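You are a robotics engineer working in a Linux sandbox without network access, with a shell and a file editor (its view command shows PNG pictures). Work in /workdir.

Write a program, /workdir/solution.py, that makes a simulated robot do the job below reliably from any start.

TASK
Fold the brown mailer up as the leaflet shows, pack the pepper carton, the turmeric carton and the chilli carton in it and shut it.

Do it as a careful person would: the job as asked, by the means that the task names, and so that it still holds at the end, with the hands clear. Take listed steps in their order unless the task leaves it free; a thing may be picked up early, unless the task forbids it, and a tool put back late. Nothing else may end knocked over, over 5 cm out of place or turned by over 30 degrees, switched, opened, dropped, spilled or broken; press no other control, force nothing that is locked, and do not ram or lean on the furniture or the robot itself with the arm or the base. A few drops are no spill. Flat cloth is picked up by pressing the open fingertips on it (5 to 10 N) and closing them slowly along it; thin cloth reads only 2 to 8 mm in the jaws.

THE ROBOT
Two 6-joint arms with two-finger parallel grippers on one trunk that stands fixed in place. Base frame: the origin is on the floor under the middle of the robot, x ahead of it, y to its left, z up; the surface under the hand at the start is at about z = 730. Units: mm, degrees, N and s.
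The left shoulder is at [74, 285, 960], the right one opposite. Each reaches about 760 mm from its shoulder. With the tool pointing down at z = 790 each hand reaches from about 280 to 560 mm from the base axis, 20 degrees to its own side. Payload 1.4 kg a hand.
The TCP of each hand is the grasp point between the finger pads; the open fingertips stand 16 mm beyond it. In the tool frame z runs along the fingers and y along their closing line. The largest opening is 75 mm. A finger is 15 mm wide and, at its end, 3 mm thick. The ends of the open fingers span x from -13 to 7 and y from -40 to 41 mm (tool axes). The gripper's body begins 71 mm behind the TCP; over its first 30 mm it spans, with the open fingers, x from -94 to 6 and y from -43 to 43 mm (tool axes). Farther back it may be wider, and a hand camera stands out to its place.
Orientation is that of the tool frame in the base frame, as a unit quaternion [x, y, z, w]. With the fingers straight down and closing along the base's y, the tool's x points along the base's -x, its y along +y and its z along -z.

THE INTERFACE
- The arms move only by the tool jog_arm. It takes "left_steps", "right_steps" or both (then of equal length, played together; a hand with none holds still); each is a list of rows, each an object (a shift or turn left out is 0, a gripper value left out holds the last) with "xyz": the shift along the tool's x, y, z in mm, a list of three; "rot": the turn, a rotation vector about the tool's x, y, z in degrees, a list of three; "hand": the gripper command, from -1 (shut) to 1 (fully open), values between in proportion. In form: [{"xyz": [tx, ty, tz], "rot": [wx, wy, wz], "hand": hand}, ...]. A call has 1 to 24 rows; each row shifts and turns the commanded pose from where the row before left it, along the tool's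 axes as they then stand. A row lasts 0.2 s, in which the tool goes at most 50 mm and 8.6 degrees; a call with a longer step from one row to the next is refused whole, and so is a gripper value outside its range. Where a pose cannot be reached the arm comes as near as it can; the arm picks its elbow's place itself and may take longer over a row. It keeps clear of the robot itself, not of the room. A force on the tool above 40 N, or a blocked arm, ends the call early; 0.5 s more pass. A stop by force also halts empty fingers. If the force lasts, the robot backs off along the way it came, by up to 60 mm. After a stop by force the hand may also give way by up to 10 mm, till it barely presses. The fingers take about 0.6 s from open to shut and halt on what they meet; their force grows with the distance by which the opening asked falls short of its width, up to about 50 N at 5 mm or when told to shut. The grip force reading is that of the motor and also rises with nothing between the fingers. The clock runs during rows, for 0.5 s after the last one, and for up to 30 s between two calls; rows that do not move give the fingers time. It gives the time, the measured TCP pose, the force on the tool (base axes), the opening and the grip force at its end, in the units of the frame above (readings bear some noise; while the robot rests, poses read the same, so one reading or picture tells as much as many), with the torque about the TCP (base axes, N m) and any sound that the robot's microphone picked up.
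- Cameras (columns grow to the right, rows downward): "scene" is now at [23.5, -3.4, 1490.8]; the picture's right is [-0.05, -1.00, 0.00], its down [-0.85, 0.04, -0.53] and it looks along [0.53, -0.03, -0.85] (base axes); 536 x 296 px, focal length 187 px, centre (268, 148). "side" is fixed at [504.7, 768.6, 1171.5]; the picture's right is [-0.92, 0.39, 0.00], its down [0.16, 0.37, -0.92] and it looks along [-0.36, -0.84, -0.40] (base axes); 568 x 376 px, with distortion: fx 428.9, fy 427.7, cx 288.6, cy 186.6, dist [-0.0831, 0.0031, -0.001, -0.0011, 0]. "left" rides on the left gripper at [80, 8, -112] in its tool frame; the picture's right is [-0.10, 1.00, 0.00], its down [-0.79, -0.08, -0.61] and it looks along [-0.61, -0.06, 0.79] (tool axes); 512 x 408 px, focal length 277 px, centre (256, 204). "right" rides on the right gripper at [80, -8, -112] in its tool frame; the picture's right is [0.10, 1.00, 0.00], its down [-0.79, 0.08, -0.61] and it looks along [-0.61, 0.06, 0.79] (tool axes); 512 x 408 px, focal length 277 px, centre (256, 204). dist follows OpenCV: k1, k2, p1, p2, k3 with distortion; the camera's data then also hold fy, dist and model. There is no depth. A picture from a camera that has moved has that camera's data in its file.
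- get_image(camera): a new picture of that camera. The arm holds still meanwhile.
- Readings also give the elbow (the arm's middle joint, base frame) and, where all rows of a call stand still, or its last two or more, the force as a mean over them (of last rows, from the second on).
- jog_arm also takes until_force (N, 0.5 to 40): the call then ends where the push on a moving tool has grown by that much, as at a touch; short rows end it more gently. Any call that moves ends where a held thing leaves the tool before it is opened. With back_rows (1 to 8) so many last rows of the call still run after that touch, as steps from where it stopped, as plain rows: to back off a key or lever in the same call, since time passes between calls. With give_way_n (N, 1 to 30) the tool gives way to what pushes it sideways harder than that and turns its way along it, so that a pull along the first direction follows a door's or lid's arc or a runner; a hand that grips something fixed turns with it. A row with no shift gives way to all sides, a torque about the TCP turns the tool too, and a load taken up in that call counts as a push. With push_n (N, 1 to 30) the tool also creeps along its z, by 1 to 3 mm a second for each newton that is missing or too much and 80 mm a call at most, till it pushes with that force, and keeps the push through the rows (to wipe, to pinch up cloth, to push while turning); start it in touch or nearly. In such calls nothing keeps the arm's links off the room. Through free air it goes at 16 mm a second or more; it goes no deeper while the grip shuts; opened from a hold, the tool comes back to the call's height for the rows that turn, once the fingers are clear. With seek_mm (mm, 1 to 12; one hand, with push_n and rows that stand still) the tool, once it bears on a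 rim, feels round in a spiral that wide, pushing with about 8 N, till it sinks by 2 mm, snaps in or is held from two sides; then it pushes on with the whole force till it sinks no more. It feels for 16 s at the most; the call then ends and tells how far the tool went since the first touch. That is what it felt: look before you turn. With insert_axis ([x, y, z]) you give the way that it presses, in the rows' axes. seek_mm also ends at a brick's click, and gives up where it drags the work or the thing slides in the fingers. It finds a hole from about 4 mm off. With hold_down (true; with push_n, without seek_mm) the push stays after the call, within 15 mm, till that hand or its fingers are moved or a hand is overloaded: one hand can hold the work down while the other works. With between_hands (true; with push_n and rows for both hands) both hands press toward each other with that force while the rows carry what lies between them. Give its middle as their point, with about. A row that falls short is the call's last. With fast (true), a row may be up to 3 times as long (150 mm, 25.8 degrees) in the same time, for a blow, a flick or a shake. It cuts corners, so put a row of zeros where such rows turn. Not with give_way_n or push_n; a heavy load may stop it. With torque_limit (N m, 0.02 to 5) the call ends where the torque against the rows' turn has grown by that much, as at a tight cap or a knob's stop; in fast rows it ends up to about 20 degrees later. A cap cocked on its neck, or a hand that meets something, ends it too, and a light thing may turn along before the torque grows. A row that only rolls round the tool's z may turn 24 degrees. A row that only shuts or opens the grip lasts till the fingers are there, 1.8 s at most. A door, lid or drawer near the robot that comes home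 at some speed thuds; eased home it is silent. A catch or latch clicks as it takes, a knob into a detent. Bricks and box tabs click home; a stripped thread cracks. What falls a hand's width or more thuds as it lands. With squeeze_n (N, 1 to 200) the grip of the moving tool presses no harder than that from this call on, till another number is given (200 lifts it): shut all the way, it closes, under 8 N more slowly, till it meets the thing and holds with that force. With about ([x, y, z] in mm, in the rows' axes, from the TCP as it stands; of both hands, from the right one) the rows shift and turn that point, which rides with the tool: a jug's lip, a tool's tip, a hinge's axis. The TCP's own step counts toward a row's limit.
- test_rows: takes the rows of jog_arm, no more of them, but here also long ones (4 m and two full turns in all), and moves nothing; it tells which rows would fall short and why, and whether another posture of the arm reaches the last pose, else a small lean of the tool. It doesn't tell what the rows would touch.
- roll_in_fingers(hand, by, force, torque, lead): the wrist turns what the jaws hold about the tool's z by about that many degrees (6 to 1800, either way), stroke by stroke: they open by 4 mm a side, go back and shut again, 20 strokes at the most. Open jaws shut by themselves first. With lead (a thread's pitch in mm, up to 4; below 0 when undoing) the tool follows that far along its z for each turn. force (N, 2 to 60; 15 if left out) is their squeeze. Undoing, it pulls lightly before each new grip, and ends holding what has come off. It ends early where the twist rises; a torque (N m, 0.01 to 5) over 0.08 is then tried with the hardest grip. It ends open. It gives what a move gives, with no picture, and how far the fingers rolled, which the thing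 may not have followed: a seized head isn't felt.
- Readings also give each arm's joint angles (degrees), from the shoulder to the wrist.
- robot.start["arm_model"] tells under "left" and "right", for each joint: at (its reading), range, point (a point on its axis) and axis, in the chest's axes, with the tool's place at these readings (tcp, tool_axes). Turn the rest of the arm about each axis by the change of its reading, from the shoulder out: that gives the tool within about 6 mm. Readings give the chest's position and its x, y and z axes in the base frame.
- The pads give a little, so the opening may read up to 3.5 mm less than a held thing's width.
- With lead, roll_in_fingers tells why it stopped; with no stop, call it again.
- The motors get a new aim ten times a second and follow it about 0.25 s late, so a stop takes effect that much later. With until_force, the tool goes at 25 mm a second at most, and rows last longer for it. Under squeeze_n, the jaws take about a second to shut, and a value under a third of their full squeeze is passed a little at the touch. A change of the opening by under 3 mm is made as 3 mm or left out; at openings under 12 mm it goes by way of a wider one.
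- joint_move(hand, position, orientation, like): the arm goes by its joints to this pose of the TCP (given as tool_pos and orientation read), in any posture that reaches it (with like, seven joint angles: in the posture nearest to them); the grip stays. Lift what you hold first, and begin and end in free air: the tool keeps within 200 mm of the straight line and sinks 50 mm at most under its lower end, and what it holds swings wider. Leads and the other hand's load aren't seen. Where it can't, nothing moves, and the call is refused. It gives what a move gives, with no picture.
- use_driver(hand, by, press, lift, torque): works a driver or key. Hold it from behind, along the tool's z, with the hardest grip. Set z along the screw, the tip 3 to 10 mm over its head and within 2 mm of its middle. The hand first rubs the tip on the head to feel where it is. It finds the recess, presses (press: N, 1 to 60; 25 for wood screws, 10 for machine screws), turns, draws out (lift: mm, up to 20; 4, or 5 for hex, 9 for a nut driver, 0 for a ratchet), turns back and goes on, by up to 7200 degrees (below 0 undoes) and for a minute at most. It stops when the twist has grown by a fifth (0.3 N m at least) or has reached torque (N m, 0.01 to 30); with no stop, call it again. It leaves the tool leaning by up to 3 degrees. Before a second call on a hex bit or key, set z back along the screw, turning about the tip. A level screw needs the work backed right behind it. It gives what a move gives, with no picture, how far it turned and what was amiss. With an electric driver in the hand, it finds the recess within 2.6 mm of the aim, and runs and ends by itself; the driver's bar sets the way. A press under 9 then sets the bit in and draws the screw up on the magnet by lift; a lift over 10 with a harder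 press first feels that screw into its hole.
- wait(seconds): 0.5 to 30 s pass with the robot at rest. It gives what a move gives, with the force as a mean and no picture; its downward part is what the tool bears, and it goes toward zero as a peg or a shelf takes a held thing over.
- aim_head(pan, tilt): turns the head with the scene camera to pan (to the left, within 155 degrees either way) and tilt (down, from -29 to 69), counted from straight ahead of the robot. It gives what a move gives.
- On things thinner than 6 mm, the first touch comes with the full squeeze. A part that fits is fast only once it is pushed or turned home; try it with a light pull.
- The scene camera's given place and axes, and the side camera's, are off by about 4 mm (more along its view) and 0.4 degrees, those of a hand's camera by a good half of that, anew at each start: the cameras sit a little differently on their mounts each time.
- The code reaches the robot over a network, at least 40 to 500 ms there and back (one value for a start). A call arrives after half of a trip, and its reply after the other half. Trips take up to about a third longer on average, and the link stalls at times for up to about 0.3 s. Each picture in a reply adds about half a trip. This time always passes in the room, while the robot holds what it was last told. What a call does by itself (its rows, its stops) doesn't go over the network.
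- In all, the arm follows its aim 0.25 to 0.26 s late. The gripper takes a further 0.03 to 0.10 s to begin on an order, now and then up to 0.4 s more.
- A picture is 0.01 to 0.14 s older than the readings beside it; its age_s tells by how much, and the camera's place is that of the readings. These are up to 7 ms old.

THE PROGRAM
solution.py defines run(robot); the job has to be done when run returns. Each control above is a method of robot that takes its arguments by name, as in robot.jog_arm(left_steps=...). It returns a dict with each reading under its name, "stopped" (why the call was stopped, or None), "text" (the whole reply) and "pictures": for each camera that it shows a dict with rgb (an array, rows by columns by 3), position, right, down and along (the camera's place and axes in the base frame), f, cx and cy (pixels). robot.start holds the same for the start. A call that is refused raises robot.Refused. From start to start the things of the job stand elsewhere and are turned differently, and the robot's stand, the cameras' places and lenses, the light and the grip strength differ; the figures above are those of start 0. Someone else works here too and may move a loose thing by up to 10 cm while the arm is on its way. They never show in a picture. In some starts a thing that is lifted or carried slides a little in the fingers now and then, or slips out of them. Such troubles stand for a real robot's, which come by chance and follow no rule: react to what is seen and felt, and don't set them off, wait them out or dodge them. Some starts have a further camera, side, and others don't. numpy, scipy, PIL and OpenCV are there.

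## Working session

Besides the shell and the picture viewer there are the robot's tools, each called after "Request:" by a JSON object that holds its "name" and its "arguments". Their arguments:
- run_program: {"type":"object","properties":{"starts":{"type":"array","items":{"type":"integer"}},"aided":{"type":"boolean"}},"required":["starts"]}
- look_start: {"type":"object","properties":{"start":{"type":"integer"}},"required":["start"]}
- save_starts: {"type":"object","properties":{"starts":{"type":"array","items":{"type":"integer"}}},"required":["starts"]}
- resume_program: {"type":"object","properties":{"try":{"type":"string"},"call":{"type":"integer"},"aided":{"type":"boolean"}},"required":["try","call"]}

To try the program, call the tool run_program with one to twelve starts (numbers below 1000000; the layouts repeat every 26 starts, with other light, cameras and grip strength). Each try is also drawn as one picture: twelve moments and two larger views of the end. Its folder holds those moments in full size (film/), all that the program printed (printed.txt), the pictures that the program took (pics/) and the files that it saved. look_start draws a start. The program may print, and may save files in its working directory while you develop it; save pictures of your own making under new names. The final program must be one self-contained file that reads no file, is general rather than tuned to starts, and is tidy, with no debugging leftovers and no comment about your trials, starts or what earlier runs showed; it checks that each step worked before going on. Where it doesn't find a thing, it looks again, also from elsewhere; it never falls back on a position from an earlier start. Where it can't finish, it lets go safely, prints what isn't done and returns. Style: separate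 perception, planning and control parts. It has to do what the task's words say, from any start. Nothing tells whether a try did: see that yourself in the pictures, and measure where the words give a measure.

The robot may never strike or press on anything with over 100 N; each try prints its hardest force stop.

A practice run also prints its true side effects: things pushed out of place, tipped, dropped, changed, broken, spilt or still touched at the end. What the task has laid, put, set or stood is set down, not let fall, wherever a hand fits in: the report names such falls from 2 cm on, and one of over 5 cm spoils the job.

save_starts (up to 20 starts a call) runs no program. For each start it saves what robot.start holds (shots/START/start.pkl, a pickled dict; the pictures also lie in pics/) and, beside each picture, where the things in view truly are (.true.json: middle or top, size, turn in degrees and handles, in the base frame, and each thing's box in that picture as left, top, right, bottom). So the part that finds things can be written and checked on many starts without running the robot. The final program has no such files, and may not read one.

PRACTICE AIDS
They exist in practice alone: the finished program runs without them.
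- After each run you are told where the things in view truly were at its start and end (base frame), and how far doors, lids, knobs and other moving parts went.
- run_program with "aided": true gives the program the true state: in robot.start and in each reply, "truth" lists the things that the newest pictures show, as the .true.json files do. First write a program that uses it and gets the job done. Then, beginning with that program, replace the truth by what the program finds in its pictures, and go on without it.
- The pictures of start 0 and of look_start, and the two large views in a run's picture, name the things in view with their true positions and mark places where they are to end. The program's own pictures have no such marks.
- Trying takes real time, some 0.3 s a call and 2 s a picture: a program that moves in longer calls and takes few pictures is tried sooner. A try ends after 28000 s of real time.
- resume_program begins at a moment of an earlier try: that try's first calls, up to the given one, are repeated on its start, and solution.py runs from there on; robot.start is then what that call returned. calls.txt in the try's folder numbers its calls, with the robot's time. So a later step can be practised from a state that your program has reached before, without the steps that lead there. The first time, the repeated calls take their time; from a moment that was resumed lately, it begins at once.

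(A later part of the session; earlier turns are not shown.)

```bash
cd /workdir && cat src/pic.py src/track.py
```

```text
def level(x, y, yaw, z):
    return pose(rot(Z, yaw), [x, y, z])


def heading(T):
    return np.degrees(np.arctan2(T[1, 0], T[0, 0]))


def blur(image, sigma):
    return cv2.GaussianBlur(image.astype(np.float32), (0, 0), sigma)


class Picture:
    """A picture, the pose of its camera, and which of its pixels the robot's own parts leave free."""

    def __init__(self, shot):
        U, _, Vt = np.linalg.svd(np.column_stack([shot['right'], shot['down'], shot['along']]))
        self.camera = pose(U @ Vt, shot['position'])
        self.f, self.centre = shot['f'], np.array([shot['cx'], shot['cy']]) - 0.5
        self.logs = np.log(blur(shot['rgb'], 0.7) + 8)
        self.tones = self.logs @ np.float32([[1 / 3, 1 / 3, 1 / 3], [1, -1.45, 0.45], [1, 0, -1]]).T
        self.free = np.ones(self.logs.shape[:2], np.float32)

    def project(self, points):
        """Pixels and depths of points."""
        local = apply(inv(self.camera), points)
        depth = np.maximum(local[..., 2], 1.0)
        return local[..., :2] / depth[..., None] * self.f + self.centre, depth

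    def on_plane(self, pixels, z):
        rays = np.column_stack([(pixels - self.centre) / self.f, np.ones(len(pixels))]) @ self.camera[:3, :3].T
        return self.camera[:3, 3] + rays * (z - self.camera[2, 3]) / np.minimum(rays[:, 2:], -1e-3)

    @staticmethod
    def sample(image, pixels):
        grid = pixels.reshape(len(pixels), -1, 2).astype(np.float32)
        return cv2.remap(image, grid, None, cv2.INTER_LINEAR).reshape(pixels.shape[:-1] + image.shape[2:])

    def hide(self, solids):
        """Marks the pixels that these solids cover."""
        points, radii = solids.beads()
        pixels, depth = self.project(points)
        for k in range(len(solids.radii)):
            own = (solids.owner == k) & (depth > radii + 20)
            if own.any():
                ring = np.array([(np.cos(a), np.sin(a)) for a in np.arange(8) * np.pi / 4])
                rim = pixels[own, None] + ((radii[own] + 2) * self.f / depth[own] + 2)[:, None, None] * ring
                cv2.fillConvexPoly(self.free, cv2.convexHull(np.clip(rim, -3e3, 3e3).reshape(-1, 2).astype(np.int32)), 0.0)


class TopView:
    """A picture laid out on the board's plane, where flat things are found by their pattern."""
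    STEP = 3.0
    AREA = np.array([[-100.0, -750.0], [1200.0, 750.0]])

    def __init__(self, picture, z):
        self.picture, self.z = picture, z
        x, y = np.meshgrid(*[np.arange(lo, hi, self.STEP) for lo, hi in self.AREA.T])
        self.points = np.dstack([x, y, np.full_like(x, z)])
        pixels, _ = picture.project(self.points)
        self.tones = picture.sample(picture.tones, pixels)
        self.free = picture.sample(picture.free, pixels) > 0.99

    def match(self, images, patterns, yaws):
        """The pose at which patterns (drawn about their middle, a pixel a step) fit their images best, and its score."""
        size = len(patterns[0])
        x, y, w, h = cv2.boundingRect((images[0] != 0).astype(np.uint8))
        images = [np.pad(image[y:y + h, x:x + w].astype(np.float32), size // 2) for image in images]
        best = (-np.inf, None)
        for yaw in yaws:
            turn = cv2.getRotationMatrix2D((size // 2, size // 2), -yaw, 1)
            scores = sum(cv2.matchTemplate(image, cv2.warpAffine(pattern, turn, (size, size)), cv2.TM_CCORR)
                         for image, pattern in zip(images, patterns))
            _, score, _, (column, row) = cv2.minMaxLoc(scores)
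            if score > best[0]:
                best = (score, level(*self.points[y + row, x + column, :2], yaw, self.z))
        return best[::-1]

    def grid(self, reach):
        ticks = np.arange(-int(reach / self.STEP), int(reach / self.STEP) + 1) * self.STEP
        return np.dstack(np.meshgrid(ticks, ticks))

    def find_board(self):
        """The board is lighter and warmer than what lies round it."""
        depth = (BOARD / 2 - np.abs(self.grid(np.hypot(*BOARD) / 2 + 20))).min(2)
        rim = np.float32(np.sign(depth) * (np.abs(depth) < 14))
        light = blur(self.tones[..., 0] + self.tones[..., 2], 0.7)
        shade = blur(light * self.free, 8) / (blur(self.free, 8) + 1e-3)
        image = np.clip(light - shade, -0.2, 0.2) / 0.2 * self.free
        board, _ = self.match([image], [rim / np.abs(rim).sum()], np.arange(-180, 0, 3.0))
        return self.match([image], [rim / np.abs(rim).sum()], heading(board) + np.arange(-2, 2.1, 0.5))

    def find_blank(self, world):
        """The flat blank has dark creases and is a little redder than the wood."""
        wood = self.free & (world.board_margin(self.points[..., :2]) > 8)
        wood &= np.abs(self.tones[..., 1] - np.median(self.tones[wood, 1])) < 0.1
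        wood = cv2.erode(wood.astype(np.uint8), np.ones((5, 5)))
        detail = lambda image, sigma: image - blur(image * wood, sigma) / (blur(wood, sigma) + 1e-3)
        images = [np.clip(detail(self.tones[..., 1], 8), -0.02, 0.02) / 0.02 * wood,
                  np.clip(-detail(self.tones[..., 0], 2), -0.03, 0.03) / 0.03 * wood]
        labels = panel_at(self.grid(260))
        card = np.float32(labels >= 0)
        creases = np.float32(cv2.morphologyEx(np.uint8(labels + 1), cv2.MORPH_GRADIENT, np.ones((3, 3))) > 0) * cv2.erode(card, np.ones((3, 3)))
        patterns = [card - blur(card, 8), creases - blur(creases, 2)]
        patterns = [p / np.abs(p).sum() for p in patterns]
        blank, _ = self.match(images, patterns, np.arange(0, 360, 4.0))
        return self.match(images, patterns, heading(blank) + np.arange(-3, 3.1))


CREASES = [name for name in PANELS if name != 'base']
NUMBER = {name: k for k, name in enumerate(PANELS)}


def lineage(name):
    return [] if name == 'base' else lineage(PANELS[name][0]) + [name]


class Edges:
    """Short straight pieces of the mailer's cut edges and creases, and of the board's rim."""
    SAMPLES = 8
    BOARD = len(PANELS)

    def __init__(self):
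        rows = []
        for k, (parent, _, _, outline) in enumerate(PANELS.values()):
            for points in self.pieces(outline, 22):
                along = unit(points[-1] - points[0])
                beside = set(panel_at(points.mean(0) + np.outer([-1, 1], np.cross(along, Z))).tolist()) - {k}
                if beside <= {-1, NUMBER.get(parent)}:
                    rows.append((points, k, max(beside, default=-1)))
        corners = np.array([[1, 1, 0], [-1, 1, 0], [-1, -1, 0], [1, -1, 0]]) * [*BOARD / 2, 0]
        rows += [(points, self.BOARD, -1) for points in self.pieces(corners, 45)]
        self.points, self.panel, self.mate = map(np.array, zip(*rows))
        self.moved_by = np.array([[crease in lineage(name) for crease in CREASES] for name in [*PANELS, 'base']])[self.panel]

    def pieces(self, outline, longest):
        for a, b in zip(outline, np.roll(outline, -1, 0)):
            count = int(np.ceil(np.linalg.norm(b - a) / longest))
            if np.linalg.norm(b - a) > 8:
                t = (np.arange(count * self.SAMPLES) + 0.5) / (count * self.SAMPLES)
                yield from (a + (b - a) * t[:, None]).reshape(count, -1, 3)


EDGES = Edges()


class Sighting:
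    """The pieces of edge that a picture should show, and how strongly it shows an edge at each offset across them."""
    PAD = 9

    def __init__(self, picture, mailer, board, angles, reach, wanted=True):
        eye = picture.camera[:3, 3]
        self.frames = np.array([mailer @ F for F in panel_frames(angles).values()] + [board])
        self.reach, index = reach, np.flatnonzero(np.broadcast_to(wanted, len(EDGES.panel)))
        frames, flat = self.frames[EDGES.panel[index]], EDGES.points[index].copy()
        local_eye = np.einsum('nji,nj->ni', frames[:, :3, :3], eye - frames[:, :3, 3])
        on_board, crease = EDGES.panel[index] == EDGES.BOARD, EDGES.mate[index] >= 0
        side_seen = ((local_eye - flat[:, 0]) * np.cross(flat[:, -1] - flat[:, 0], Z)).sum(1) > 0
        flat[..., 2] = np.select([crease, on_board & side_seen], [0.8 * np.sign(local_eye[:, 2]), -BOARD_THICKNESS])[:, None]
        points = flat @ frames[:, :3, :3].transpose(0, 2, 1) + frames[:, None, :3, 3]
        pixels, depth = picture.project(points)
        shown = (picture.sample(picture.free, pixels) > 0.99) & (depth > 30) & ~self.covered(points, eye, index)
        run = pixels[:, -1] - pixels[:, 0]
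        length = np.linalg.norm(run, axis=1)
        keep = (shown.sum(1) >= 5) & (length > 2.5) & (depth.min(1) > 30)
        self.index, self.points, self.on_board = index[keep], points[keep].mean(1), on_board[keep]
        if not keep.any():
            self.table, self.weight = np.zeros((0, 2 * reach + 1)), np.zeros(0)
            return
        self.pixels, shown, frames = pixels[keep].mean(1), shown[keep], frames[keep]
        self.normals = run[keep] @ [[0, 1], [-1, 0]] / length[keep, None]
        local = apply(inv(picture.camera), self.points)
        slant = (self.normals * local[:, :2]).sum(1) / local[:, 2]
        self.gradient = np.column_stack([self.normals, -slant]) * picture.f / local[:, 2:] @ picture.camera[:3, :3].T
        fold = np.array([0.0] + [angles[name] for name in CREASES] + [0.0])[EDGES.panel[self.index]]
        self.band = crease[keep] & (np.abs(fold) < 25) & (local_eye[keep, 2] > 0)
        in_plane = np.linalg.norm(np.cross(self.gradient, frames[:, :3, 2]), axis=1)
        self.step = np.where(self.band, np.clip(in_plane, 0.6, 2.5), 1.0)
        self.weight = np.minimum(1, length[keep] * shown.mean(1) / 10) * np.where(self.on_board, 0.5, 1)
        offsets = np.arange(-reach - self.PAD, reach + self.PAD + 1)[:, None, None] * (self.step[:, None] * self.normals)
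        grid = pixels[keep][:, None] + offsets.transpose(1, 0, 2)[:, :, None]
        free = picture.sample(picture.free, grid) * shown[:, None]
        profile = (picture.sample(picture.tones, grid) * free[..., None]).sum(2) / (free.sum(2)[..., None] + 1e-6)
        self.table = self.respond(profile, free.sum(2) > 3.5)

    def covered(self, points, eye, index):
        """Which points lie behind a panel other than their own."""
        hidden = np.zeros(points.shape[:2], bool)
        way = np.linalg.norm(points - eye, axis=2)
        for k, T in enumerate(self.frames[:-1]):
            p, e = apply(inv(T), points), apply(inv(T), eye)
            t = p[..., 2] / (p[..., 2] - e[2] + 1e-9)
            hit = (t * way > 3) & (t < 1) & (panel_at(p + t[..., None] * (e - p)) == k)
            hidden |= hit & ((EDGES.panel[index] != k) & (EDGES.mate[index] != k))[:, None]
        return hidden

    def respond(self, profile, known):
        """Cut edges and folds show as a step or a thin dark line, flat creases as a dark band."""
        span = lambda data, a, b: sum(np.roll(data, -t, 1) for t in range(a, b + 1)) / (b - a + 1)
        light = profile[..., 0]
        step = (span(profile, 1, 2) - span(profile, -2, -1)) / STEP_SCALE
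        line = (np.minimum(span(light, 2, 3), span(light, -3, -2)) - light) / LINE_SCALE
        band = ((span(light, 4, 6) + span(light, -6, -4)) / 2 - span(light, -1, 1)
                - 0.3 * np.abs(span(light, 4, 6) - span(light, -6, -4))) / BAND_SCALE
        power = np.where(self.band[:, None], np.maximum(band, 0) ** 2, (step ** 2).sum(2) + np.maximum(line, 0) ** 2)
        strength = np.log1p(power) * (np.where(self.band[:, None], span(known * 1.0, -6, 6), span(known * 1.0, -3, 3)) > 0.99)
        return np.tanh(np.maximum(strength - span(strength, -5, 5), 0) / PEAK_SCALE)[:, self.PAD:-self.PAD]

    def peaks(self):
        """The offset (pixels) and strength of the likeliest edge across each piece."""
        ticks = np.arange(-self.reach, self.reach + 1)
        best = (self.table * np.exp(-0.5 * (ticks / self.reach) ** 2)).argmax(1)
        near = self.table ** 2 * (np.abs(ticks - ticks[best, None]) <= 2)
        return (near @ ticks) / (near.sum(1) + 1e-9) * self.step, self.table[np.arange(len(best)), best]

    def support(self):
        """How well each piece is borne out close to its expected place."""
        return self.table[:, self.reach - 1:self.reach + 2].max(1)


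STEP_SCALE, LINE_SCALE, BAND_SCALE, PEAK_SCALE = np.array([0.05, 0.012, 0.04]), 0.025, 0.02, 0.8
BOARD_THICKNESS = 10.0


def twists(T):
    """Columns of (turn, shift) for a degree about, and a millimetre along, each axis of a frame."""
    turns = T[:3, :3] * np.pi / 180
    return np.block([[turns, np.zeros((3, 3))], [np.cross(T[:3, 3], turns.T).T, T[:3, :3]]])


def hinge_twist(T, point, axis):
    turn = T[:3, :3] @ axis * np.pi / 180
    return np.r_[turn, np.cross(apply(T, point), turn)]


class Tracker:
    """Keeps the mailer's pose, its fold angles and the arms' calibration in step with the pictures (a Kalman filter)."""
    MAILER, BOARD, FOLDS, ROCK, WOBBLE = slice(0, 3), slice(3, 6), slice(6, 22), slice(22, 25), slice(25, 31)
    ARM = {RIGHT: slice(31, 55), LEFT: slice(55, 79)}
    LEVEL, UPRIGHT = [3, 4, 2], [0, 1, 5]
    ARM_SPREAD = [0.7] * 3 + [7, 7, 3] + [1.2, 1.5, 1.5, 2.2, 2.2, 2.5] + [0.5, 1.2, 1.2, 1.2, 1.2, 0.7] + [0.3] * 3 + [1.5, 1.5, 2.5]
    WOBBLE_SPREAD = [0.25] * 3 + [0.8] * 3
    FINGERTIP = np.array([6.3, 39.5, 16.0])

    def __init__(self, arms, world):
        self.arms, self.world = arms, world
        self.cov = np.diag(np.r_[[5, 5, 1.5], [6, 6, 0.7], [0.3] * 16, np.zeros(9), self.ARM_SPREAD * 2] ** 2)
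        self.random = np.random.default_rng(0)

    def loosen(self, shift=0.0, turn=0.0, **folds):
        """The mailer may have moved, and these creases turned, by about so much."""
        spread = np.zeros(len(self.cov))
        spread[self.MAILER] = shift, shift, turn
        spread[self.FOLDS] = [folds.get(name, 0.0) for name in CREASES]
        self.cov += np.diag(spread ** 2)

    def gather(self):
        w, x = self.world, np.zeros(len(self.cov))
        x[self.MAILER], x[self.BOARD] = ([*T[:2, 3], heading(T)] for T in (w.mailer, w.board))
        x[self.FOLDS] = [w.angles[name] for name in CREASES]
        for side, arm in self.arms.items():
            x[self.ARM[side]] = arm.errors
        return x

    def adopt(self, x):
        w = self.world
        w.mailer, w.board = level(*x[self.MAILER], w.board_z + 1), level(*x[self.BOARD], w.board_z)
        w.angles.update(zip(CREASES, x[self.FOLDS]))
        for side, arm in self.arms.items():
            arm.recalibrate(x[self.ARM[side]].copy())

    def sight(self, x, reach, wanted=True):
        """The edges as they would lie in the picture if the state were x."""
        arm = self.arm
        if arm:
            arm.set_errors(x[self.ARM[arm.side]])
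            self.tool = arm.pose_at(arm.joints()) @ nudge(np.zeros(3), x[self.WOBBLE])
            self.picture.camera = self.tool @ arm.eye
        z = self.world.board_z
        mailer = level(*x[self.MAILER], z + 1) @ nudge(np.zeros(3), np.insert(x[self.ROCK], [2, 2, 2], 0))
        return Sighting(self.picture, mailer, level(*x[self.BOARD], z), dict(zip(CREASES, x[self.FOLDS])), reach, wanted)

    def slopes(self, seen):
        """By how many pixels each piece moves across itself for each part of the state."""
        lever = np.column_stack([np.cross(seen.points, seen.gradient), seen.gradient])
        J, on_mailer = np.zeros((len(lever), len(self.cov))), ~seen.on_board[:, None]
        mailer, board = (twists(pose(np.eye(3), T[:3, 3])) for T in seen.frames[[0, -1]])
        J[:, self.MAILER] = lever @ mailer[:, self.LEVEL] * on_mailer
        J[:, self.ROCK] = lever @ twists(seen.frames[0])[:, self.UPRIGHT] * on_mailer
        J[:, self.BOARD] = lever @ board[:, self.LEVEL] * ~on_mailer
        hinges = [hinge_twist(seen.frames[NUMBER[name]], *PANELS[name][1:3]) for name in CREASES]
        J[:, self.FOLDS] = lever @ np.transpose(hinges) * EDGES.moved_by[seen.index]
        if arm := self.arm:
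            q = arm.joints()
            links = arm.mount @ np.array(arm.kin.frames(q + arm.offsets(q)))
            joints = np.transpose([hinge_twist(*joint) for joint in zip(links, arm.kin.points, arm.kin.axes)])
            parts = [twists(pose(np.eye(3), arm.kin.base)), joints, joints * arm.swing(q), twists(self.picture.camera)]
            J[:, self.ARM[arm.side]] = -lever @ np.hstack(parts)
            J[:, self.WOBBLE] = -lever @ twists(self.tool)
        return J

    def search(self, x, cov, wanted):
        """The likeliest state over a wide range, found by drawing ever closer samples."""
        seen = self.sight(x, 2, wanted)
        if len(seen.index) < 8:
            return x
        J = self.slopes(seen) / seen.step[:, None]
        spread = np.sqrt(np.percentile(np.einsum('ni,ij,nj->n', J, cov, J), 80))
        seen = self.sight(x, int(np.clip(3 * spread, 6, 70)), wanted)
        values, vectors = np.linalg.eigh(cov)
        root = vectors * np.sqrt(np.maximum(values, 0))
        _, sizes, modes = np.linalg.svd(J @ root, full_matrices=False)
        basis = root @ modes[sizes > 0.3 * np.sqrt(len(J))].T
        moves, rows, count = J @ basis, np.arange(len(J)), basis.shape[1]
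        ticks = np.arange(-seen.reach, seen.reach + 1)

        def scores(z, width):
            soft = (seen.table[:, :, None] * np.exp(-0.5 * ((ticks[:, None] - ticks) / width) ** 2)).max(1)
            soft = np.pad((soft - soft.mean(1, keepdims=True) * (seen.reach > 12)) * seen.weight[:, None], ((0, 0), (1, 1)))
            cells = np.clip(np.rint(z @ moves.T) + seen.reach + 1, 0, len(ticks) + 1).astype(int)
            return soft[rows, cells].sum(1) - 0.25 * (z ** 2).sum(1)

        if not count:
            return x
        z, width = self.random.normal(size=(6000, count)) * 1.2, max(spread / 4, 1.5)
        whitening = 1 / np.sqrt((moves ** 2).mean(0))
        for _ in range(9):
            best = z[np.argsort(scores(z, width))[-40:]]
            z = np.repeat(best, 40, 0)
            z += self.random.normal(size=z.shape) * np.minimum(0.7 * width * whitening, 0.6) * (np.arange(len(z)) % 40 > 0)[:, None]
            width = max(0.72 * width, 1.2)
        return x + basis @ best[-1]

    def scan(self, x, crease, spread, unsure):
        """The angle of one crease at which the panels that hang on it are borne out best."""
        k = self.FOLDS.start + CREASES.index(crease)
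        others = [n for n, name in enumerate(CREASES) if name in unsure and crease in lineage(name)[:-1]]
        wanted = EDGES.moved_by[:, CREASES.index(crease)] & ~(EDGES.moved_by[:, others].any(1) & (EDGES.mate != NUMBER[crease]))
        wanted &= (EDGES.panel != NUMBER[crease]) | (EDGES.mate < 0)
        trials = x[k] + np.linspace(-3, 3, 2 * int(min(spread * 1.2, 16)) + 1) * spread
        scores = []
        for angle in trials:
            seen = self.sight(np.r_[x[:k], angle, x[k + 1:]], 2, wanted)
            scores.append((seen.support() - 0.3) @ seen.weight - 0.25 * ((angle - x[k]) / spread) ** 2)
        return np.r_[x[:k], trials[np.argmax(scores)], x[k + 1:]]

    def fingertips(self):
        """Rows of (slopes, miss in pixels, weight) that tie the camera's seat to the open fingertips in its picture."""
        rows, picture, seat = [], self.picture, self.ARM[self.arm.side].stop - 6
        for tip in apply(self.tool, self.FINGERTIP * [[1, -1, 1], [1, 1, 1]]):
            pixel, _ = picture.project(tip)
            grid = pixel + np.dstack(np.meshgrid(np.arange(-12, 12, 0.25), np.arange(-12, 16, 0.25)))
            light = np.exp(picture.sample(picture.tones, grid)[..., 0])
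            dark, bright = np.percentile(light[-16:], 20), np.percentile(light[:12], 5)
            finger = light < (dark + bright) / 2
            top = finger.any(1).argmax()
            cap = grid[top:top + 8][finger[top:top + 8]]
            if bright > 2 * dark and finger[top:].any(1).all() and 12 < top < 84 and np.ptp(cap[:, 0]) < 9:
                miss = np.array([cap[:, 0].mean(), cap[0, 1]]) - pixel
                J = np.zeros((2, len(self.cov)))
                for k, change in enumerate(np.eye(6)):
                    J[:, seat + k] = picture.project(apply(picture.camera @ inv(nudge(np.zeros(3), change)) @ inv(picture.camera), tip))[0] - pixel
                if miss @ np.linalg.solve(J @ self.cov @ J.T + np.eye(2), miss) < 14:
                    rows += zip(J, miss, [0.5, 0.5])
        return rows

    def refine(self, prior, x, cov):
        for reach in (4, 3, 3):
            seen = self.sight(x, reach)
            if len(seen.index) < 8:
                return prior, cov, seen
            miss, strength = seen.peaks()
            noise = 1.0 + (0.8 * np.linalg.norm(seen.gradient, axis=1)) ** 2
            J, weight = self.slopes(seen), seen.weight * np.maximum(strength - 0.15, 0) / (noise + miss ** 2)
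            for row, off, trust in self.fingertips() if self.arm and self.arm.width > 73 else ():
                J, miss, weight = np.vstack([J, row]), np.r_[miss, off], np.r_[weight, trust]
            after = np.linalg.solve(np.eye(len(x)) + cov @ (J.T * weight) @ J, cov)
            x = prior + after @ (J.T * weight) @ (miss + J @ (x - prior))
        return x, (after + after.T) / 2, self.sight(x, 2)

    def update(self, picture, arm=None):
        """Fits the model to a picture. Gives the share of the mailer's edges in view that the picture bears out."""
        self.picture, self.arm = picture, arm
        prior, cov = self.gather(), self.cov.copy()
        self.sight(prior, 1)
        picture.hide(PLATFORM)
        for other in self.arms.values():
            picture.hide(other.solids(other.joints(), other.width))
        for part, spread in ((self.ROCK, [0.5, 0.5, 0.5]), (self.WOBBLE, self.WOBBLE_SPREAD)):
            cov[part], cov[:, part] = 0, 0
            cov[part, part] = np.diag(np.square(spread))
        spreads = dict(zip(CREASES, np.sqrt(np.diag(cov)[self.FOLDS])))
        unsure = [name for name in CREASES if spreads[name] > 3]
        loose = EDGES.moved_by[:, [CREASES.index(name) for name in unsure]].sum(1)
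        own_crease = np.isin(EDGES.panel, [NUMBER[name] for name in unsure]) & (EDGES.mate >= 0)
        x = self.search(prior, cov, loose <= own_crease)
        for crease in unsure:
            x = self.scan(x, crease, spreads[crease], unsure)
        x, cov, self.seen = self.refine(prior, x, cov)
        weight = self.seen.weight * ~self.seen.on_board
        share = self.seen.support() @ weight / (weight.sum() + 3)
        if arm:
            arm.set_errors(prior[self.ARM[arm.side]])
        if share > 0.3:
            self.cov = cov
            self.adopt(x)
        return share
```

```bash
cd /workdir && cat src/x_ops.py
```

```text
def polar(hand, hinge, out):
    """Aims about a level crease: radius, fold angle and the push that the crease needs."""
    hinge, out = np.array([*hinge, 0.0]), np.array([*out, 0.0])

    def at(radius, angle, push=0.0, **style):
        c, s = np.cos(np.radians(angle)), np.sin(np.radians(angle))
        return hand(*(hinge + radius * (c * out + s * Z)), force=push * (c * Z - s * out), **style)
    return at


class Job(DevBase):
    def hand(self, side, **style):
        return Hand(self.world.mailer, side, **style)

    def stroke(self, side, keys, speed=60.0, rest=0, tag=None):
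        if self.mock:
            for k, key in enumerate(keys):
                self.move({side: key.aim}, speed=speed)
                self.world.angles.update(key.angles)
                self.spy.robot.t -= 0.9 * (k > 0)
                self.say(f'{tag}.{k}')
            return
        self.move({side: [key.aim for key in keys]}, speed=speed, rest=rest)
        for key in keys:
            self.world.angles.update(key.angles)
        self.say(tag, self.hand(side))

    def press(self, hand, u, v, others=None, force=15.0):
        """One hand presses the card down, while the other may go to its place."""
        press = hand(u, v, 1, force=(0, 0, -force), tip=LOWEST)
        self.reach({hand.side: press.moved(-20 * press.R[:, 2]), **(others or {})})
        self.move({hand.side: [press.moved(-3 * press.R[:, 2]), press]}, speed=45)
        self.say('hold', hand)

    def withdraw(self, side, way=25):
        arm = self.arms[side]
        back = -arm.aim.R[:, 2]
        aims = [arm.aim.moved(part * way * unit(d)) for part in (1, 0.6, 0.3) for d in (back, back + Z, Z)]
        self.move({side: next((aim for aim in aims if arm.margin(aim) > 1), aims[-1])}, speed=120)

    def touch(self, side, aim):
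        """Sets a fingertip down on what is under an aim, and tells how far from there it came to rest."""
        self.move({side: [aim.moved(5 * Z), aim.moved(-9 * Z)]}, speed=40, rest=1)
        self.say('touch', self.hand(side))
        return self.arms[side].where()[2] - aim.point[2]

    def drag(self, centre, yaw):
        M = self.world.mailer
        turn = wrap(yaw - np.degrees(np.arctan2(M[1, 0], M[0, 0])))
        shift = np.array([*centre, M[2, 3]]) - M[:3, 3]
        frames = [pose(rot(Z, turn * t) @ M[:3, :3], M[:3, 3] + shift * t) for t in np.linspace(0, 1.2, 7)]
        at = lambda F, s, z, **k: Hand(F, s, camera=-70, lean=(0, -6), tip=(7, 0, 16))(108, 0, z, **k)
        self.reach({s: at(M, s, 22) for s in self.arms})
        ways = {}
        for s in self.arms:
            ways[s] = [at(M, s, 3), at(M, s, 1, force=(0, 0, -8))]
            for F0, F1 in zip(frames, frames[1:]):
                aim = at(F1, s, 1, force=(0, 0, -8))
                ways[s].append(replace(aim, force=aim.force + 3 * unit(aim.point - at(F0, s, 1).point)))
        self.move(ways, speed=40, rest=2)
        self.say('dragged', [Hand(frames[-1], s) for s in self.arms])
        self.move({s: at(frames[-1], s, 25) for s in self.arms})
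        self.world.mailer = pose(rot(Z, yaw), [*centre, 741])
        self.look()

    def fold_front(self):
        hand = self.hand(RIGHT, lean=(5, -16), camera=0, tip=(2, 0, 16))
        at = polar(hand, (70, -46), (0, -1))
        fold = lambda a, r=39: Key(at(r, a), {'front': a})
        keys = [Key(hand(70, -114, 18)), Key(hand(70, -112, -9)), Key(hand(70, -87, -8)), fold(10), fold(32)]
        keys += [fold(a) for a in (55, 75, 95, 115, 135, 148, 158)]
        self.press(self.hand(LEFT, lean=(30, 15), camera=-44), -10, 24, {RIGHT: keys[0].aim})
        self.stroke(RIGHT, keys[1:3], speed=40, tag='under')
        self.stroke(RIGHT, keys[3:6], speed=40, tag='lift')
        self.stroke(RIGHT, keys[6:], rest=1, tag='over')
        self.shot('side')
        self.stroke(RIGHT, [fold(140), fold(115), fold(90), Key(at(45, 60), {'front': 88})], speed=100, tag='free')
        self.withdraw(LEFT, 60)
        self.shot('right'); self.shot('left')
        self.look()

    def pinch(self, side, u, others=None, lean=15):
        """Takes the standing front wall between the fingers, and gives aims that roll the mailer to raise its far side."""
        hand = self.hand(side, lean=(lean, 0), camera=0, tip=(0, 0, 0))
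        edge = apply(self.world.mailer, [side * 85, 0, 0])

        def grip(roll=0.0, lift=0.0, height=36, opening=0.0):
            aim, T = hand(u, -46, height, opening=opening), turn_about(edge, self.world.mailer[:3, 1], side * roll)
            return replace(aim, point=apply(T, aim.point) + lift * Z, R=T[:3, :3] @ aim.R)

        self.reach({side: grip(height=80, opening=36), **(others or {})})
        self.move({side: [grip(opening=36), grip()]}, rest=2)
        self.say('pinched', hand)
        return grip

    def fold_back(self):
        hand = self.hand(RIGHT, lean=(54, -4), camera=-90, tip=(4, 0, 16))
        at = polar(hand, (52, 46), (0, 1))
        key = lambda point, lean, back, lid, wing: Key(hand(*point, lean=lean), {'back': back, 'lid': lid, 'wingR': wing})
        grip = self.pinch(LEFT, 40, {RIGHT: hand(142, 150, 22)})
        self.move({LEFT: grip(10, 2), RIGHT: hand(138, 150, 7)})
        self.move({RIGHT: hand(100, 150, 6)}, speed=60)
        self.move({LEFT: [grip(), grip(opening=30), grip(height=80, opening=30)]})
        self.say('under', hand)
        self.press(self.hand(LEFT, lean=(40, -6), camera=-140), 66, -8)
        self.stroke(RIGHT, [key((78, 149, 12), (54, -4), 12, 5, 28), key((54, 143, 28), (54, -2), 25, 8, 44), key((52, 128, 56), (53, 2), 38, 12, 40)], speed=60, tag='b40')
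        self.shot('side')
        if not self.mock and self.spy.angles()['back'] < 15:
            raise Trouble('not under')
        fold = lambda r, a, push, lean, back, lid: Key(at(r, a, push, lean=lean), {'back': back, 'lid': lid})
        rise = [key((52, 104, 76), (52, 6), 52, 16, 28), fold(78, 66, 2, (50, 10), 62, 12), fold(76, 85, 2.2, (46, 12), 80, 14), fold(75, 105, 2.5, (40, 10), 100, 10)]
        self.stroke(RIGHT, rise + [fold(74, 114, 2.5, (36, 8), 110, 6)], speed=70, tag='b110')
        self.stroke(RIGHT, [fold(76, 85, 0, (46, 12), 80, 0), fold(78, 62, 0, (50, 10), 62, 0), key((52, 110, 50), (52, 6), 58, 0, 25)], speed=120, tag='rest')
        flap = self.hand(LEFT, lean=(40, -8), camera=-140)
        self.move({LEFT: [flap(78, -14, 14, tip=LOWEST), flap(130, -10, 12, tip=LOWEST), flap(130, -10, 1, force=(0, 0, -15), tip=LOWEST)]}, speed=70)
        self.say('flap', flap)
        self.stroke(RIGHT, rise[1:] + [fold(72, 125, 3, (30, 6), 120, 8)], speed=80, tag='b120')
        self.stroke(RIGHT, [fold(60, 143, 4, (20, 3), 140, 6), fold(48, 156, 6, (14, 0), 152, 0), fold(46, 164, 8, (12, 0), 158, -5)], speed=40, rest=1, tag='b157')
        self.shot('side')
        self.stroke(RIGHT, [fold(48, 140, 0, (24, 5), 135, 0), fold(46, 110, 0, (42, 10), 108, 0), fold(44, 85, 0, (48, 14), 85, 0), fold(44, 60, 0, (48, 14), 80, 0),
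                            Key(hand(135, 78, 45, lean=(48, 14)))], speed=100, tag='free')
        self.withdraw(LEFT, 50)
        self.shot('side')
        self.look()

    def hold_wall(self, side, others=None):
        """Pinches the front wall, sets the mailer on its work place and holds it down there."""
        grip = lambda frame, z, **k: Hand(frame, side, lean=(36, 0), camera=0, tip=(0, 0, 0))(56, -46, z, **k)
        above = grip(self.world.mailer, 38, opening=40)
        self.reach({side: above.moved(-50 * above.R[:, 2]), **(others or {})})
        self.move({side: [above, grip(self.world.mailer, 38)]}, rest=2)
        self.world.mailer = pose(rot(Z, -90), [378, 8, 741])
        self.move({side: [grip(self.world.mailer, 38), grip(self.world.mailer, 38, force=(0, 0, -8))]}, speed=40)
        self.world.angles['front'] = 90
        self.say('wall', self.hand(side))
        self.look()

    def let_go(self, side, aside=0.0):
        loose = replace(self.arms[side].aim.moved(0 * Z), opening=30.0)
        clear = loose.moved(-45 * loose.R[:, 2])
        self.move({side: [replace(loose, opening=0.0), loose, clear, clear.moved(10 * Z + aside * side * self.world.mailer[:3, 0])]}, speed=100)

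    def ear_keys(self, side, wall):
        """A fingertip's way round an ear's crease. The back wall gives as its ear is pressed onto it."""
        ear, s = wall[0] + 'ear' + SUFFIX[side], 1 if wall == 'back' else -1
        hand, rest = self.hand(side), self.world.angles[wall]
        table = {'front': [(-45, 0, 34, (28, -3), 0), (0, 0, 36, (32, -3), 0), (45, 0, 38, (38, 0), 0), (90, 0, 40, (38, 0), 0),
                           (130, 0, 41, (34, 0), -10), (168, 0, 39, (32, 0), -20)],
                 'back': [(-48, 0, 29, (42, 8), -90), (0, 2, 29, (44, 4), -90), (45, 10, 29, (50, -14), -92), (90, 2, 29, (44, -38), -96),
                          (125, -10, 29, (8, -46), -96), (158, -22, 29, (6, -46), -96)]}[wall]
        keys = []
        for angle, give, radius, lean, camera in table:
            frame = panel_frames({wall: rest + give, wall[0] + 'earR': angle})[wall[0] + 'earR']
            point = apply(frame, [83 + radius, s * (70 if wall == 'back' else 73), -4])
            keys.append(Key(hand(*point, force=frame[:3, 2] * max(angle, 0) / 70, lean=lean, camera=camera), {wall: rest + give, ear: max(angle, 0)}))
        return keys

    def fold_ears(self, side):
        if self.arms[side].aim.force.any():
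            self.let_go(side)
        self.hold_wall(-side)
        for wall in ('back', 'front'):
            keys, rest = self.ear_keys(side, wall), self.world.angles[wall]
            first = keys[0].aim
            self.reach({side: first.moved(-35 * first.R[:, 2])})
            self.stroke(side, keys[:4], speed=70, tag=wall + 'ear90')
            self.stroke(side, keys[4:], speed=70, rest=1, tag=wall + 'ear')
            self.shot('side')
            ear = wall[0] + 'ear' + SUFFIX[side]
            out = keys[4].aim
            self.stroke(side, [keys[4], Key(out.moved(-60 * out.R[:, 2]), {wall: rest, ear: 85})], speed=100, tag='free')
        self.look()

    def roll_keys(self, side):
        """The inner finger's way as it rolls a side wall up and over, with the outer finger behind the wall at the end."""
        hand, S = self.hand(side, camera=-90), SUFFIX[side]

        def key(outer, over, lean, opening=0.0, at=178):
            frame = panel_frames({'outerR': outer, 'topR': over / 2, 'innerR': over / 2})['innerR']
            aim = hand(*apply(frame, [at, -6, -2]), force=frame[:3, 2] * min(over, 80) / 35, lean=lean, opening=opening, tip=(0, opening / 2 + 1, 16))
            return Key(aim, {'outer' + S: outer, 'top' + S: over / 2, 'inner' + S: over / 2})

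        return [key(8, 6, (45, -10)), key(22, 20, (45, -14)), key(45, 41, (42, -20)), key(68, 60, (34, -26), 20), key(85, 80, (24, -28), 50),
                key(86, 110, (20, -28), 50), Key(hand(79, -6, 27, lean=(10, -28), opening=26), {'top' + S: 70, 'inner' + S: 70}),
                Key(hand(83, -6, 22, lean=(0, -28)), {'outer' + S: 90, 'top' + S: 90, 'inner' + S: 90})]

    def rolled(self, aim, side, roll):
        """An aim that rides with the mailer as this is tipped over its bottom edge on one side."""
        T = turn_about(apply(self.world.mailer, [side * 85, 0, 0]), self.world.mailer[:3, 1], side * roll)
        return replace(aim, point=apply(T, aim.point) + 1.5 * Z, R=T[:3, :3] @ aim.R, force=np.zeros(3))

    def roll_side(self, side):
        hand, held = self.hand(side, camera=-90, lean=(45, -10)), self.arms[-side].aim
        keys = self.roll_keys(side)
        self.reach({side: hand(228, -10, 24)})
        self.move({side: hand(214, -10, 7), -side: self.rolled(held, -side, 8)}, speed=50)
        self.move({side: hand(180, -8, 7)}, speed=60)
        self.move({side: [keys[0].aim, keys[1].aim], -side: [held.moved(0 * Z), held]}, speed=50)
        self.say('under', hand)
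        self.stroke(side, keys[2:6], speed=70, tag='s110')
        self.world.angles.update(keys[-1].angles)
        hand = self.hand(side, camera=-90, lean=(0, -28))
        self.move({side: [keys[6].aim, hand(81, -6, 26, opening=22), hand(83, -6, 26)]}, speed=40, rest=3)
        self.say(f'shut {self.arms[side].width}', hand)
        self.let_go(-side, aside=50)
        for tilt in (13, 18, 23, 28):
            self.move({side: hand(83, -6, 26, lean=(-tilt, -28), force=(2, 0, -10))}, speed=60, rest=1)
            self.say(f'tilt {tilt} {self.arms[side].width}', hand)
            if 'click' in self.driver.sounds():
                break
        else:
            if not self.mock: raise Trouble('no click')
        self.move({side: [hand(81, -6, 26, lean=(-tilt, -28), opening=27), hand(83, -6, 26, opening=27)]}, speed=100)
        if side == RIGHT:
            self.move({side: [hand(83, -6, 26), hand(83, -6, 26, force=(0, 0, -5))]}, speed=60)
        else:
            self.withdraw(side, 50)
        self.shot('side')

    def carton_grip(self, side, name, u):
        """A hold on a carton across its width, and the same hold with the carton in its place in the mailer."""
        place = self.world.mailer @ pose(rot(Y, -np.sign(u) * 11), [u, 4, 10.5 + 4 * abs(np.sign(u))])
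        things, options = self.world.obstacles(but=[name]), []
        for lean in (22, 27, 33):
            for half in (0, 180):
                aims = [Hand(frame, side, lean=(0, -lean), camera=-90, opening=opening)(0, -3, -2)
                        for frame, opening in ((self.world.cartons[name] @ pose(rot(Z, half)), 66), (place, 30))]
                room = min(self.stager.room(side, aims[0].moved(z * Z), things) for z in (0, 45))
                options.append((min(room, 12) - 0.1 * abs(lean - 25), aims))
        room, aims = max(options, key=lambda option: option[0])
        return aims if room > 4 else None

    def free_spot(self, side, name):
        """A place on the board to which a carton can be drawn straight, and where the hand can take it however it lies."""
        start, base = self.world.cartons[name][:2, 3], self.arms[side].kin.base[:2]
        spots = np.stack(np.meshgrid(np.arange(320, 600, 10.0), np.arange(-420, 421, 10.0)), -1).reshape(-1, 2)
        things = cKDTree(self.world.obstacles(but=[name])[:, :2])
        lines = start + (spots - start)[:, None] * np.linspace(0.2, 1, 9)[:, None]
        room = np.min([spots[:, 0] - 320, 515 - np.linalg.norm(spots - base, axis=1), self.world.board_margin(spots) - 38,
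                       things.query(spots)[0] - 70, things.query(lines)[0].min(1) - min(45, things.query(start)[0] - 5)], axis=0)
        length = np.linalg.norm(spots - start, axis=1)
        return spots[np.argmax(np.minimum(room, 25) - 0.04 * length - 99 * (length < 30))]

    def pull_carton(self, side, name, goal):
        """Draws a carton over the board with a fingertip on its top."""
        arm, top = self.arms[side], self.world.board_z + CARTON[2]
        ends, things = np.array([[*self.world.cartons[name][:2, 3], top], [*goal, top]]), self.world.obstacles(but=[name])

        def finger(point, lean, camera):
            out = point - arm.kin.base
            hand = Hand(pose(rot(Z, np.degrees(np.arctan2(out[1], out[0])) - 90), point), side, lean, camera, LOWEST)
            room = min(self.stager.room(side, hand(0, 0, z), things) for z in (-6, 30))
            return min(room, 14) - 0.05 * np.hypot(*lean) - 0.02 * abs(camera + 90), hand

        leans = [(u, v) for u in (0, -25, 25) for v in range(-60, 41, 10)]
        pairs = [[max((finger(end, lean, camera) for lean in leans), key=lambda f: f[0]) for end in ends] for camera in (-90, -30, -150, 10)]
        (room, first), (_, last) = max(pairs, key=lambda pair: min(pair[0][0], pair[1][0]))
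        print('pull', ends, room, first.usual, last.usual)
        press = -6 * Z + 2 * unit(ends[1] - ends[0])
        self.reach({side: first(0, 0, 25)})
        self.move({side: [first(0, 0, 3), first(0, 0, 0, force=(0, 0, -6))]}, speed=40)
        self.move({side: replace(last(0, 0, 0), force=press)}, speed=90, rest=1)
        self.move({side: last(0, 0, 30)}, speed=120)
        self.world.cartons[name][:2, 3] = goal
        self.look(cam=arm.name)
        self.say(f'pulled {self.world.cartons[name][:3, 3]} {rotvec(self.world.cartons[name][:3, :3])}')

    def pack(self, side, name, u):
        arm = self.arms[side]
        if arm.aim.force.any():
            self.let_go(side)
        self.reach({-side: self.rest(-side)})
        while not self.carton_grip(side, name, u):
            self.pull_carton(side, name, self.free_spot(side, name))
        take, put = self.carton_grip(side, name, u)
        self.reach({side: take.moved(45 * Z)})
        self.look(cam=arm.name)
        take, put = self.carton_grip(side, name, u)
        self.move({side: [take.moved(20 * Z), take, replace(take, opening=30.0)]}, rest=2)
        self.say(f'took {arm.width}')
        del self.world.cartons[name]
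        self.move({side: replace(take.moved(60 * Z), opening=30.0)}, speed=120)
        self.reach({side: put.moved(75 * Z)})
        self.say(f'over {arm.width}')
        self.shot(arm.name)
        self.move({side: [put.moved(15 * Z), put.moved(-2 * Z)]}, speed=60, rest=1)
        self.say('down', self.hand(side))
        self.move({side: [replace(put.moved(-2 * Z), opening=47.0)]}, rest=2)
        self.move({side: replace(put.moved(-70 * put.R[:, 2]), opening=47.0)}, speed=80)
        self.shot(arm.name)
        self.look()
        if not self.mock:
            T = inv(self.world.mailer) @ self.world.cartons[name]
            print(name, T[:3, 3], rotvec(T[:3, :3]))
        self.world.cartons.pop(name, None)

    def lid_frame(self, back, slope):
        """The frame of the lid's crease: u along it, z along the lid and v out of its outer face."""
        back = np.radians(back)
        return self.world.mailer @ pose(rot(X, slope - 90), [0, 46 + 52 * np.cos(back), 52 * np.sin(back)])

    def lid_grip(self, side, back, slope):
        return Hand(self.lid_frame(back, slope), side, lean=(70, 0), camera=0)(59, 0, 29)

    def take_lid(self, side):
        self.hold_wall(-side)
        back, slope = self.world.angles['back'], self.world.angles['back'] + self.world.angles['lid']
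        grip = replace(self.lid_grip(side, back, slope), R=self.lid_grip(side, back, max(slope, 72)).R, opening=60.0)
        self.reach({side: grip.moved(-90 * grip.R[:, 2])})
        self.move({side: grip}, speed=90)
        self.move({side: [replace(self.lid_grip(side, 68, 78), opening=12.0), self.lid_grip(side, 88, 94)]}, speed=50, rest=2)
        self.world.angles.update(back=88, lid=10)
        self.say(f'lid held {self.arms[side].width}', self.hand(side))
        for push in (0, 3, 6, 10):
            self.move({side: replace(self.lid_grip(side, 90, 92), force=-push * self.world.mailer[:3, 1])}, rest=1)
            self.shot('side')
            self.say(f'push {push}', self.hand(side))
        self.move({side: self.lid_grip(side, 88, 94)})
        self.let_go(-side)
        self.shot('side')

    def fold_wing(self, side):
        hand, wing = Hand(self.lid_frame(88, 94), side, lean=(70, 0), camera=0), 'wing' + SUFFIX[side]

        def key(angle, radius, opening):
            c, s = np.cos(np.radians(angle)), np.sin(np.radians(angle))
            push = max(angle, 0) / 55 * (opening > 30)
            return Key(hand(77 + radius * c + 2 * s, 2 * c - radius * s, 44 - max(angle - 90, 0) / 7, force=(-push * s, -push * c, 0),
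                            tip=(0, opening / 2 + 1, 16), opening=opening), {wing: max(angle, 0)})

        keys = [key(-40, 32, 50), key(0, 32, 50), key(45, 32, 52), key(90, 32, 56), key(125, 31, 52), key(150, 27, 34), key(165, 22, 16)]
        first = keys[0].aim
        if self.arms[side].aim.opening == 0 and self.world.angles[wing] < 40 and self.arms[side].aim.point[2] > 800 and self.gripping(side):
            self.release_lid(side, 88, 94)
        self.reach({side: first.moved(-30 * first.R[:, 2])})
        self.stroke(side, keys[:4], speed=70, tag='w90')
        if side == RIGHT:
            for hold in (0, 2, 8):
                self.stroke(side, [key(135, 31, 50)], speed=70, tag='w135')
                if hold: self.driver.wait(hold)
                self.shot('left')
                self.stroke(side, [key(90, 32, 56), key(50, 34, 56)], speed=120, tag='back')
                self.shot('left')
                self.stroke(side, [key(90, 32, 56)], speed=120, tag='back')
        self.stroke(side, keys[4:] + [Key(self.lid_grip(side, 88, 94), {wing: 180})], speed=50, rest=2, tag='w180')
        print('width', self.arms[side].width)
        self.shot('side')

    def gripping(self, side):
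        return np.linalg.norm(self.arms[side].aim.point - self.lid_grip(side, 88, 94).point) < 1

    def release_lid(self, side, back, slope):
        hand = Hand(self.lid_frame(back, slope), side, lean=(70, 0), camera=0)
        wide = hand(59, 2, 29, tip=(0, -28, 16), opening=56)
        self.move({side: [hand(59, 0, 29), wide, wide.moved(-45 * wide.R[:, 2] + 4 * hand.frame[:3, 1]), wide.moved(-75 * wide.R[:, 2] + 8 * hand.frame[:3, 1])]}, speed=70)
        wing = 'wing' + SUFFIX[side]
        self.world.angles[wing] = min(self.world.angles[wing], 94)
        self.say('released')

    def corner(self, side, slope, tuck, opening, lean, push=0.0, radius=33, back=90, inward=0.0):
        """The front finger on the tuck's outer face, with the other finger behind the lid."""
        lid = self.lid_frame(back, slope)
        c, s = np.cos(np.radians(tuck)), np.sin(np.radians(tuck))
        point = apply(lid, [0, 2 * c - radius * s, 90 - inward + radius * c + 2 * s])
        hand = Hand(pose(self.world.mailer[:3, :3] @ rot(X, lean), point), side, lean=(25, 0), camera=0, opening=opening, tip=(7, opening / 2 + 1, 16))
        return Key(replace(hand(12, 0, 0), force=-push * lid[:3, :3] @ [0, c, s]), {'back': back, 'lid': slope - back, 'tuck': max(tuck, 0)})

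    def close_lid(self, side):
        self.release_lid(side, 88, 94)
        self.shot('side')
        first = self.corner(side, 94, -35, 44, 0, back=88).aim
        self.move({-side: self.lid_grip(-side, 90, 118)})
        self.world.angles.update(back=90, lid=28)
        first = self.corner(side, 118, -35, 44, 0).aim
        self.reach({side: first})
        keys = [self.corner(side, 118, tuck, opening, 0, push) for tuck, opening, push in ((0, 44, 0), (35, 44, 2), (65, 44, 3), (95, 44, 4.5), (112, 42, 5))]
        self.stroke(side, keys, speed=60, tag='t118')
        self.shot('side')
        self.stroke(side, [self.corner(side, 118, 113, 36, 0, 0)], rest=2, tag='wedge')
        self.shot('side')
        self.release_lid(-side, 90, 118)
        self.shot('side'); self.shot(self.arms[-side].name)
        self.stroke(side, [self.corner(side, slope, 113, 36, lean, inward=2) for slope, lean in ((132, 12), (144, 22))], speed=40, tag='entry')
        self.shot('side'); self.shot(self.arms[-side].name)
        self.stroke(side, [self.corner(side, 157, 113, 36, 30, inward=2)], speed=40, tag='in')
        self.shot('side'); self.shot(self.arms[-side].name)

        def top(slope, opening, lean, force=0.0):
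            hand = Hand(pose(self.world.mailer[:3, :3] @ rot(X, lean), apply(self.lid_frame(90, slope), [0, 1.5, 58])), side, lean=(25, 0), camera=0,
                        opening=opening, tip=(7, -opening / 2 - 1, 16))
            return Key(replace(hand(12, 0, 0), force=-force * Z), {'lid': slope - 90, 'tuck': 120 - (slope - 157) * 30 / 23})

        self.stroke(side, [top(159, 36, 10, 2), top(165, 50, 0, 2)], speed=40, tag='down15')
        self.shot('side'); self.shot(self.arms[-side].name)
        self.stroke(side, [top(180, 50, -5, 6)], speed=40, rest=2, tag='shut')
        self.shot('side'); self.shot(self.arms[-side].name)
        self.withdraw(side, 60)
        self.driver.wait(1)
        self.shot('side'); self.shot('left'); self.shot('right')

    def rest(self, side):
        return self.hand(side, lean=(25, -10), camera=-60, opening=60)(190, -30, 130)


SUFFIX = {RIGHT: 'R', LEFT: 'L'}
```

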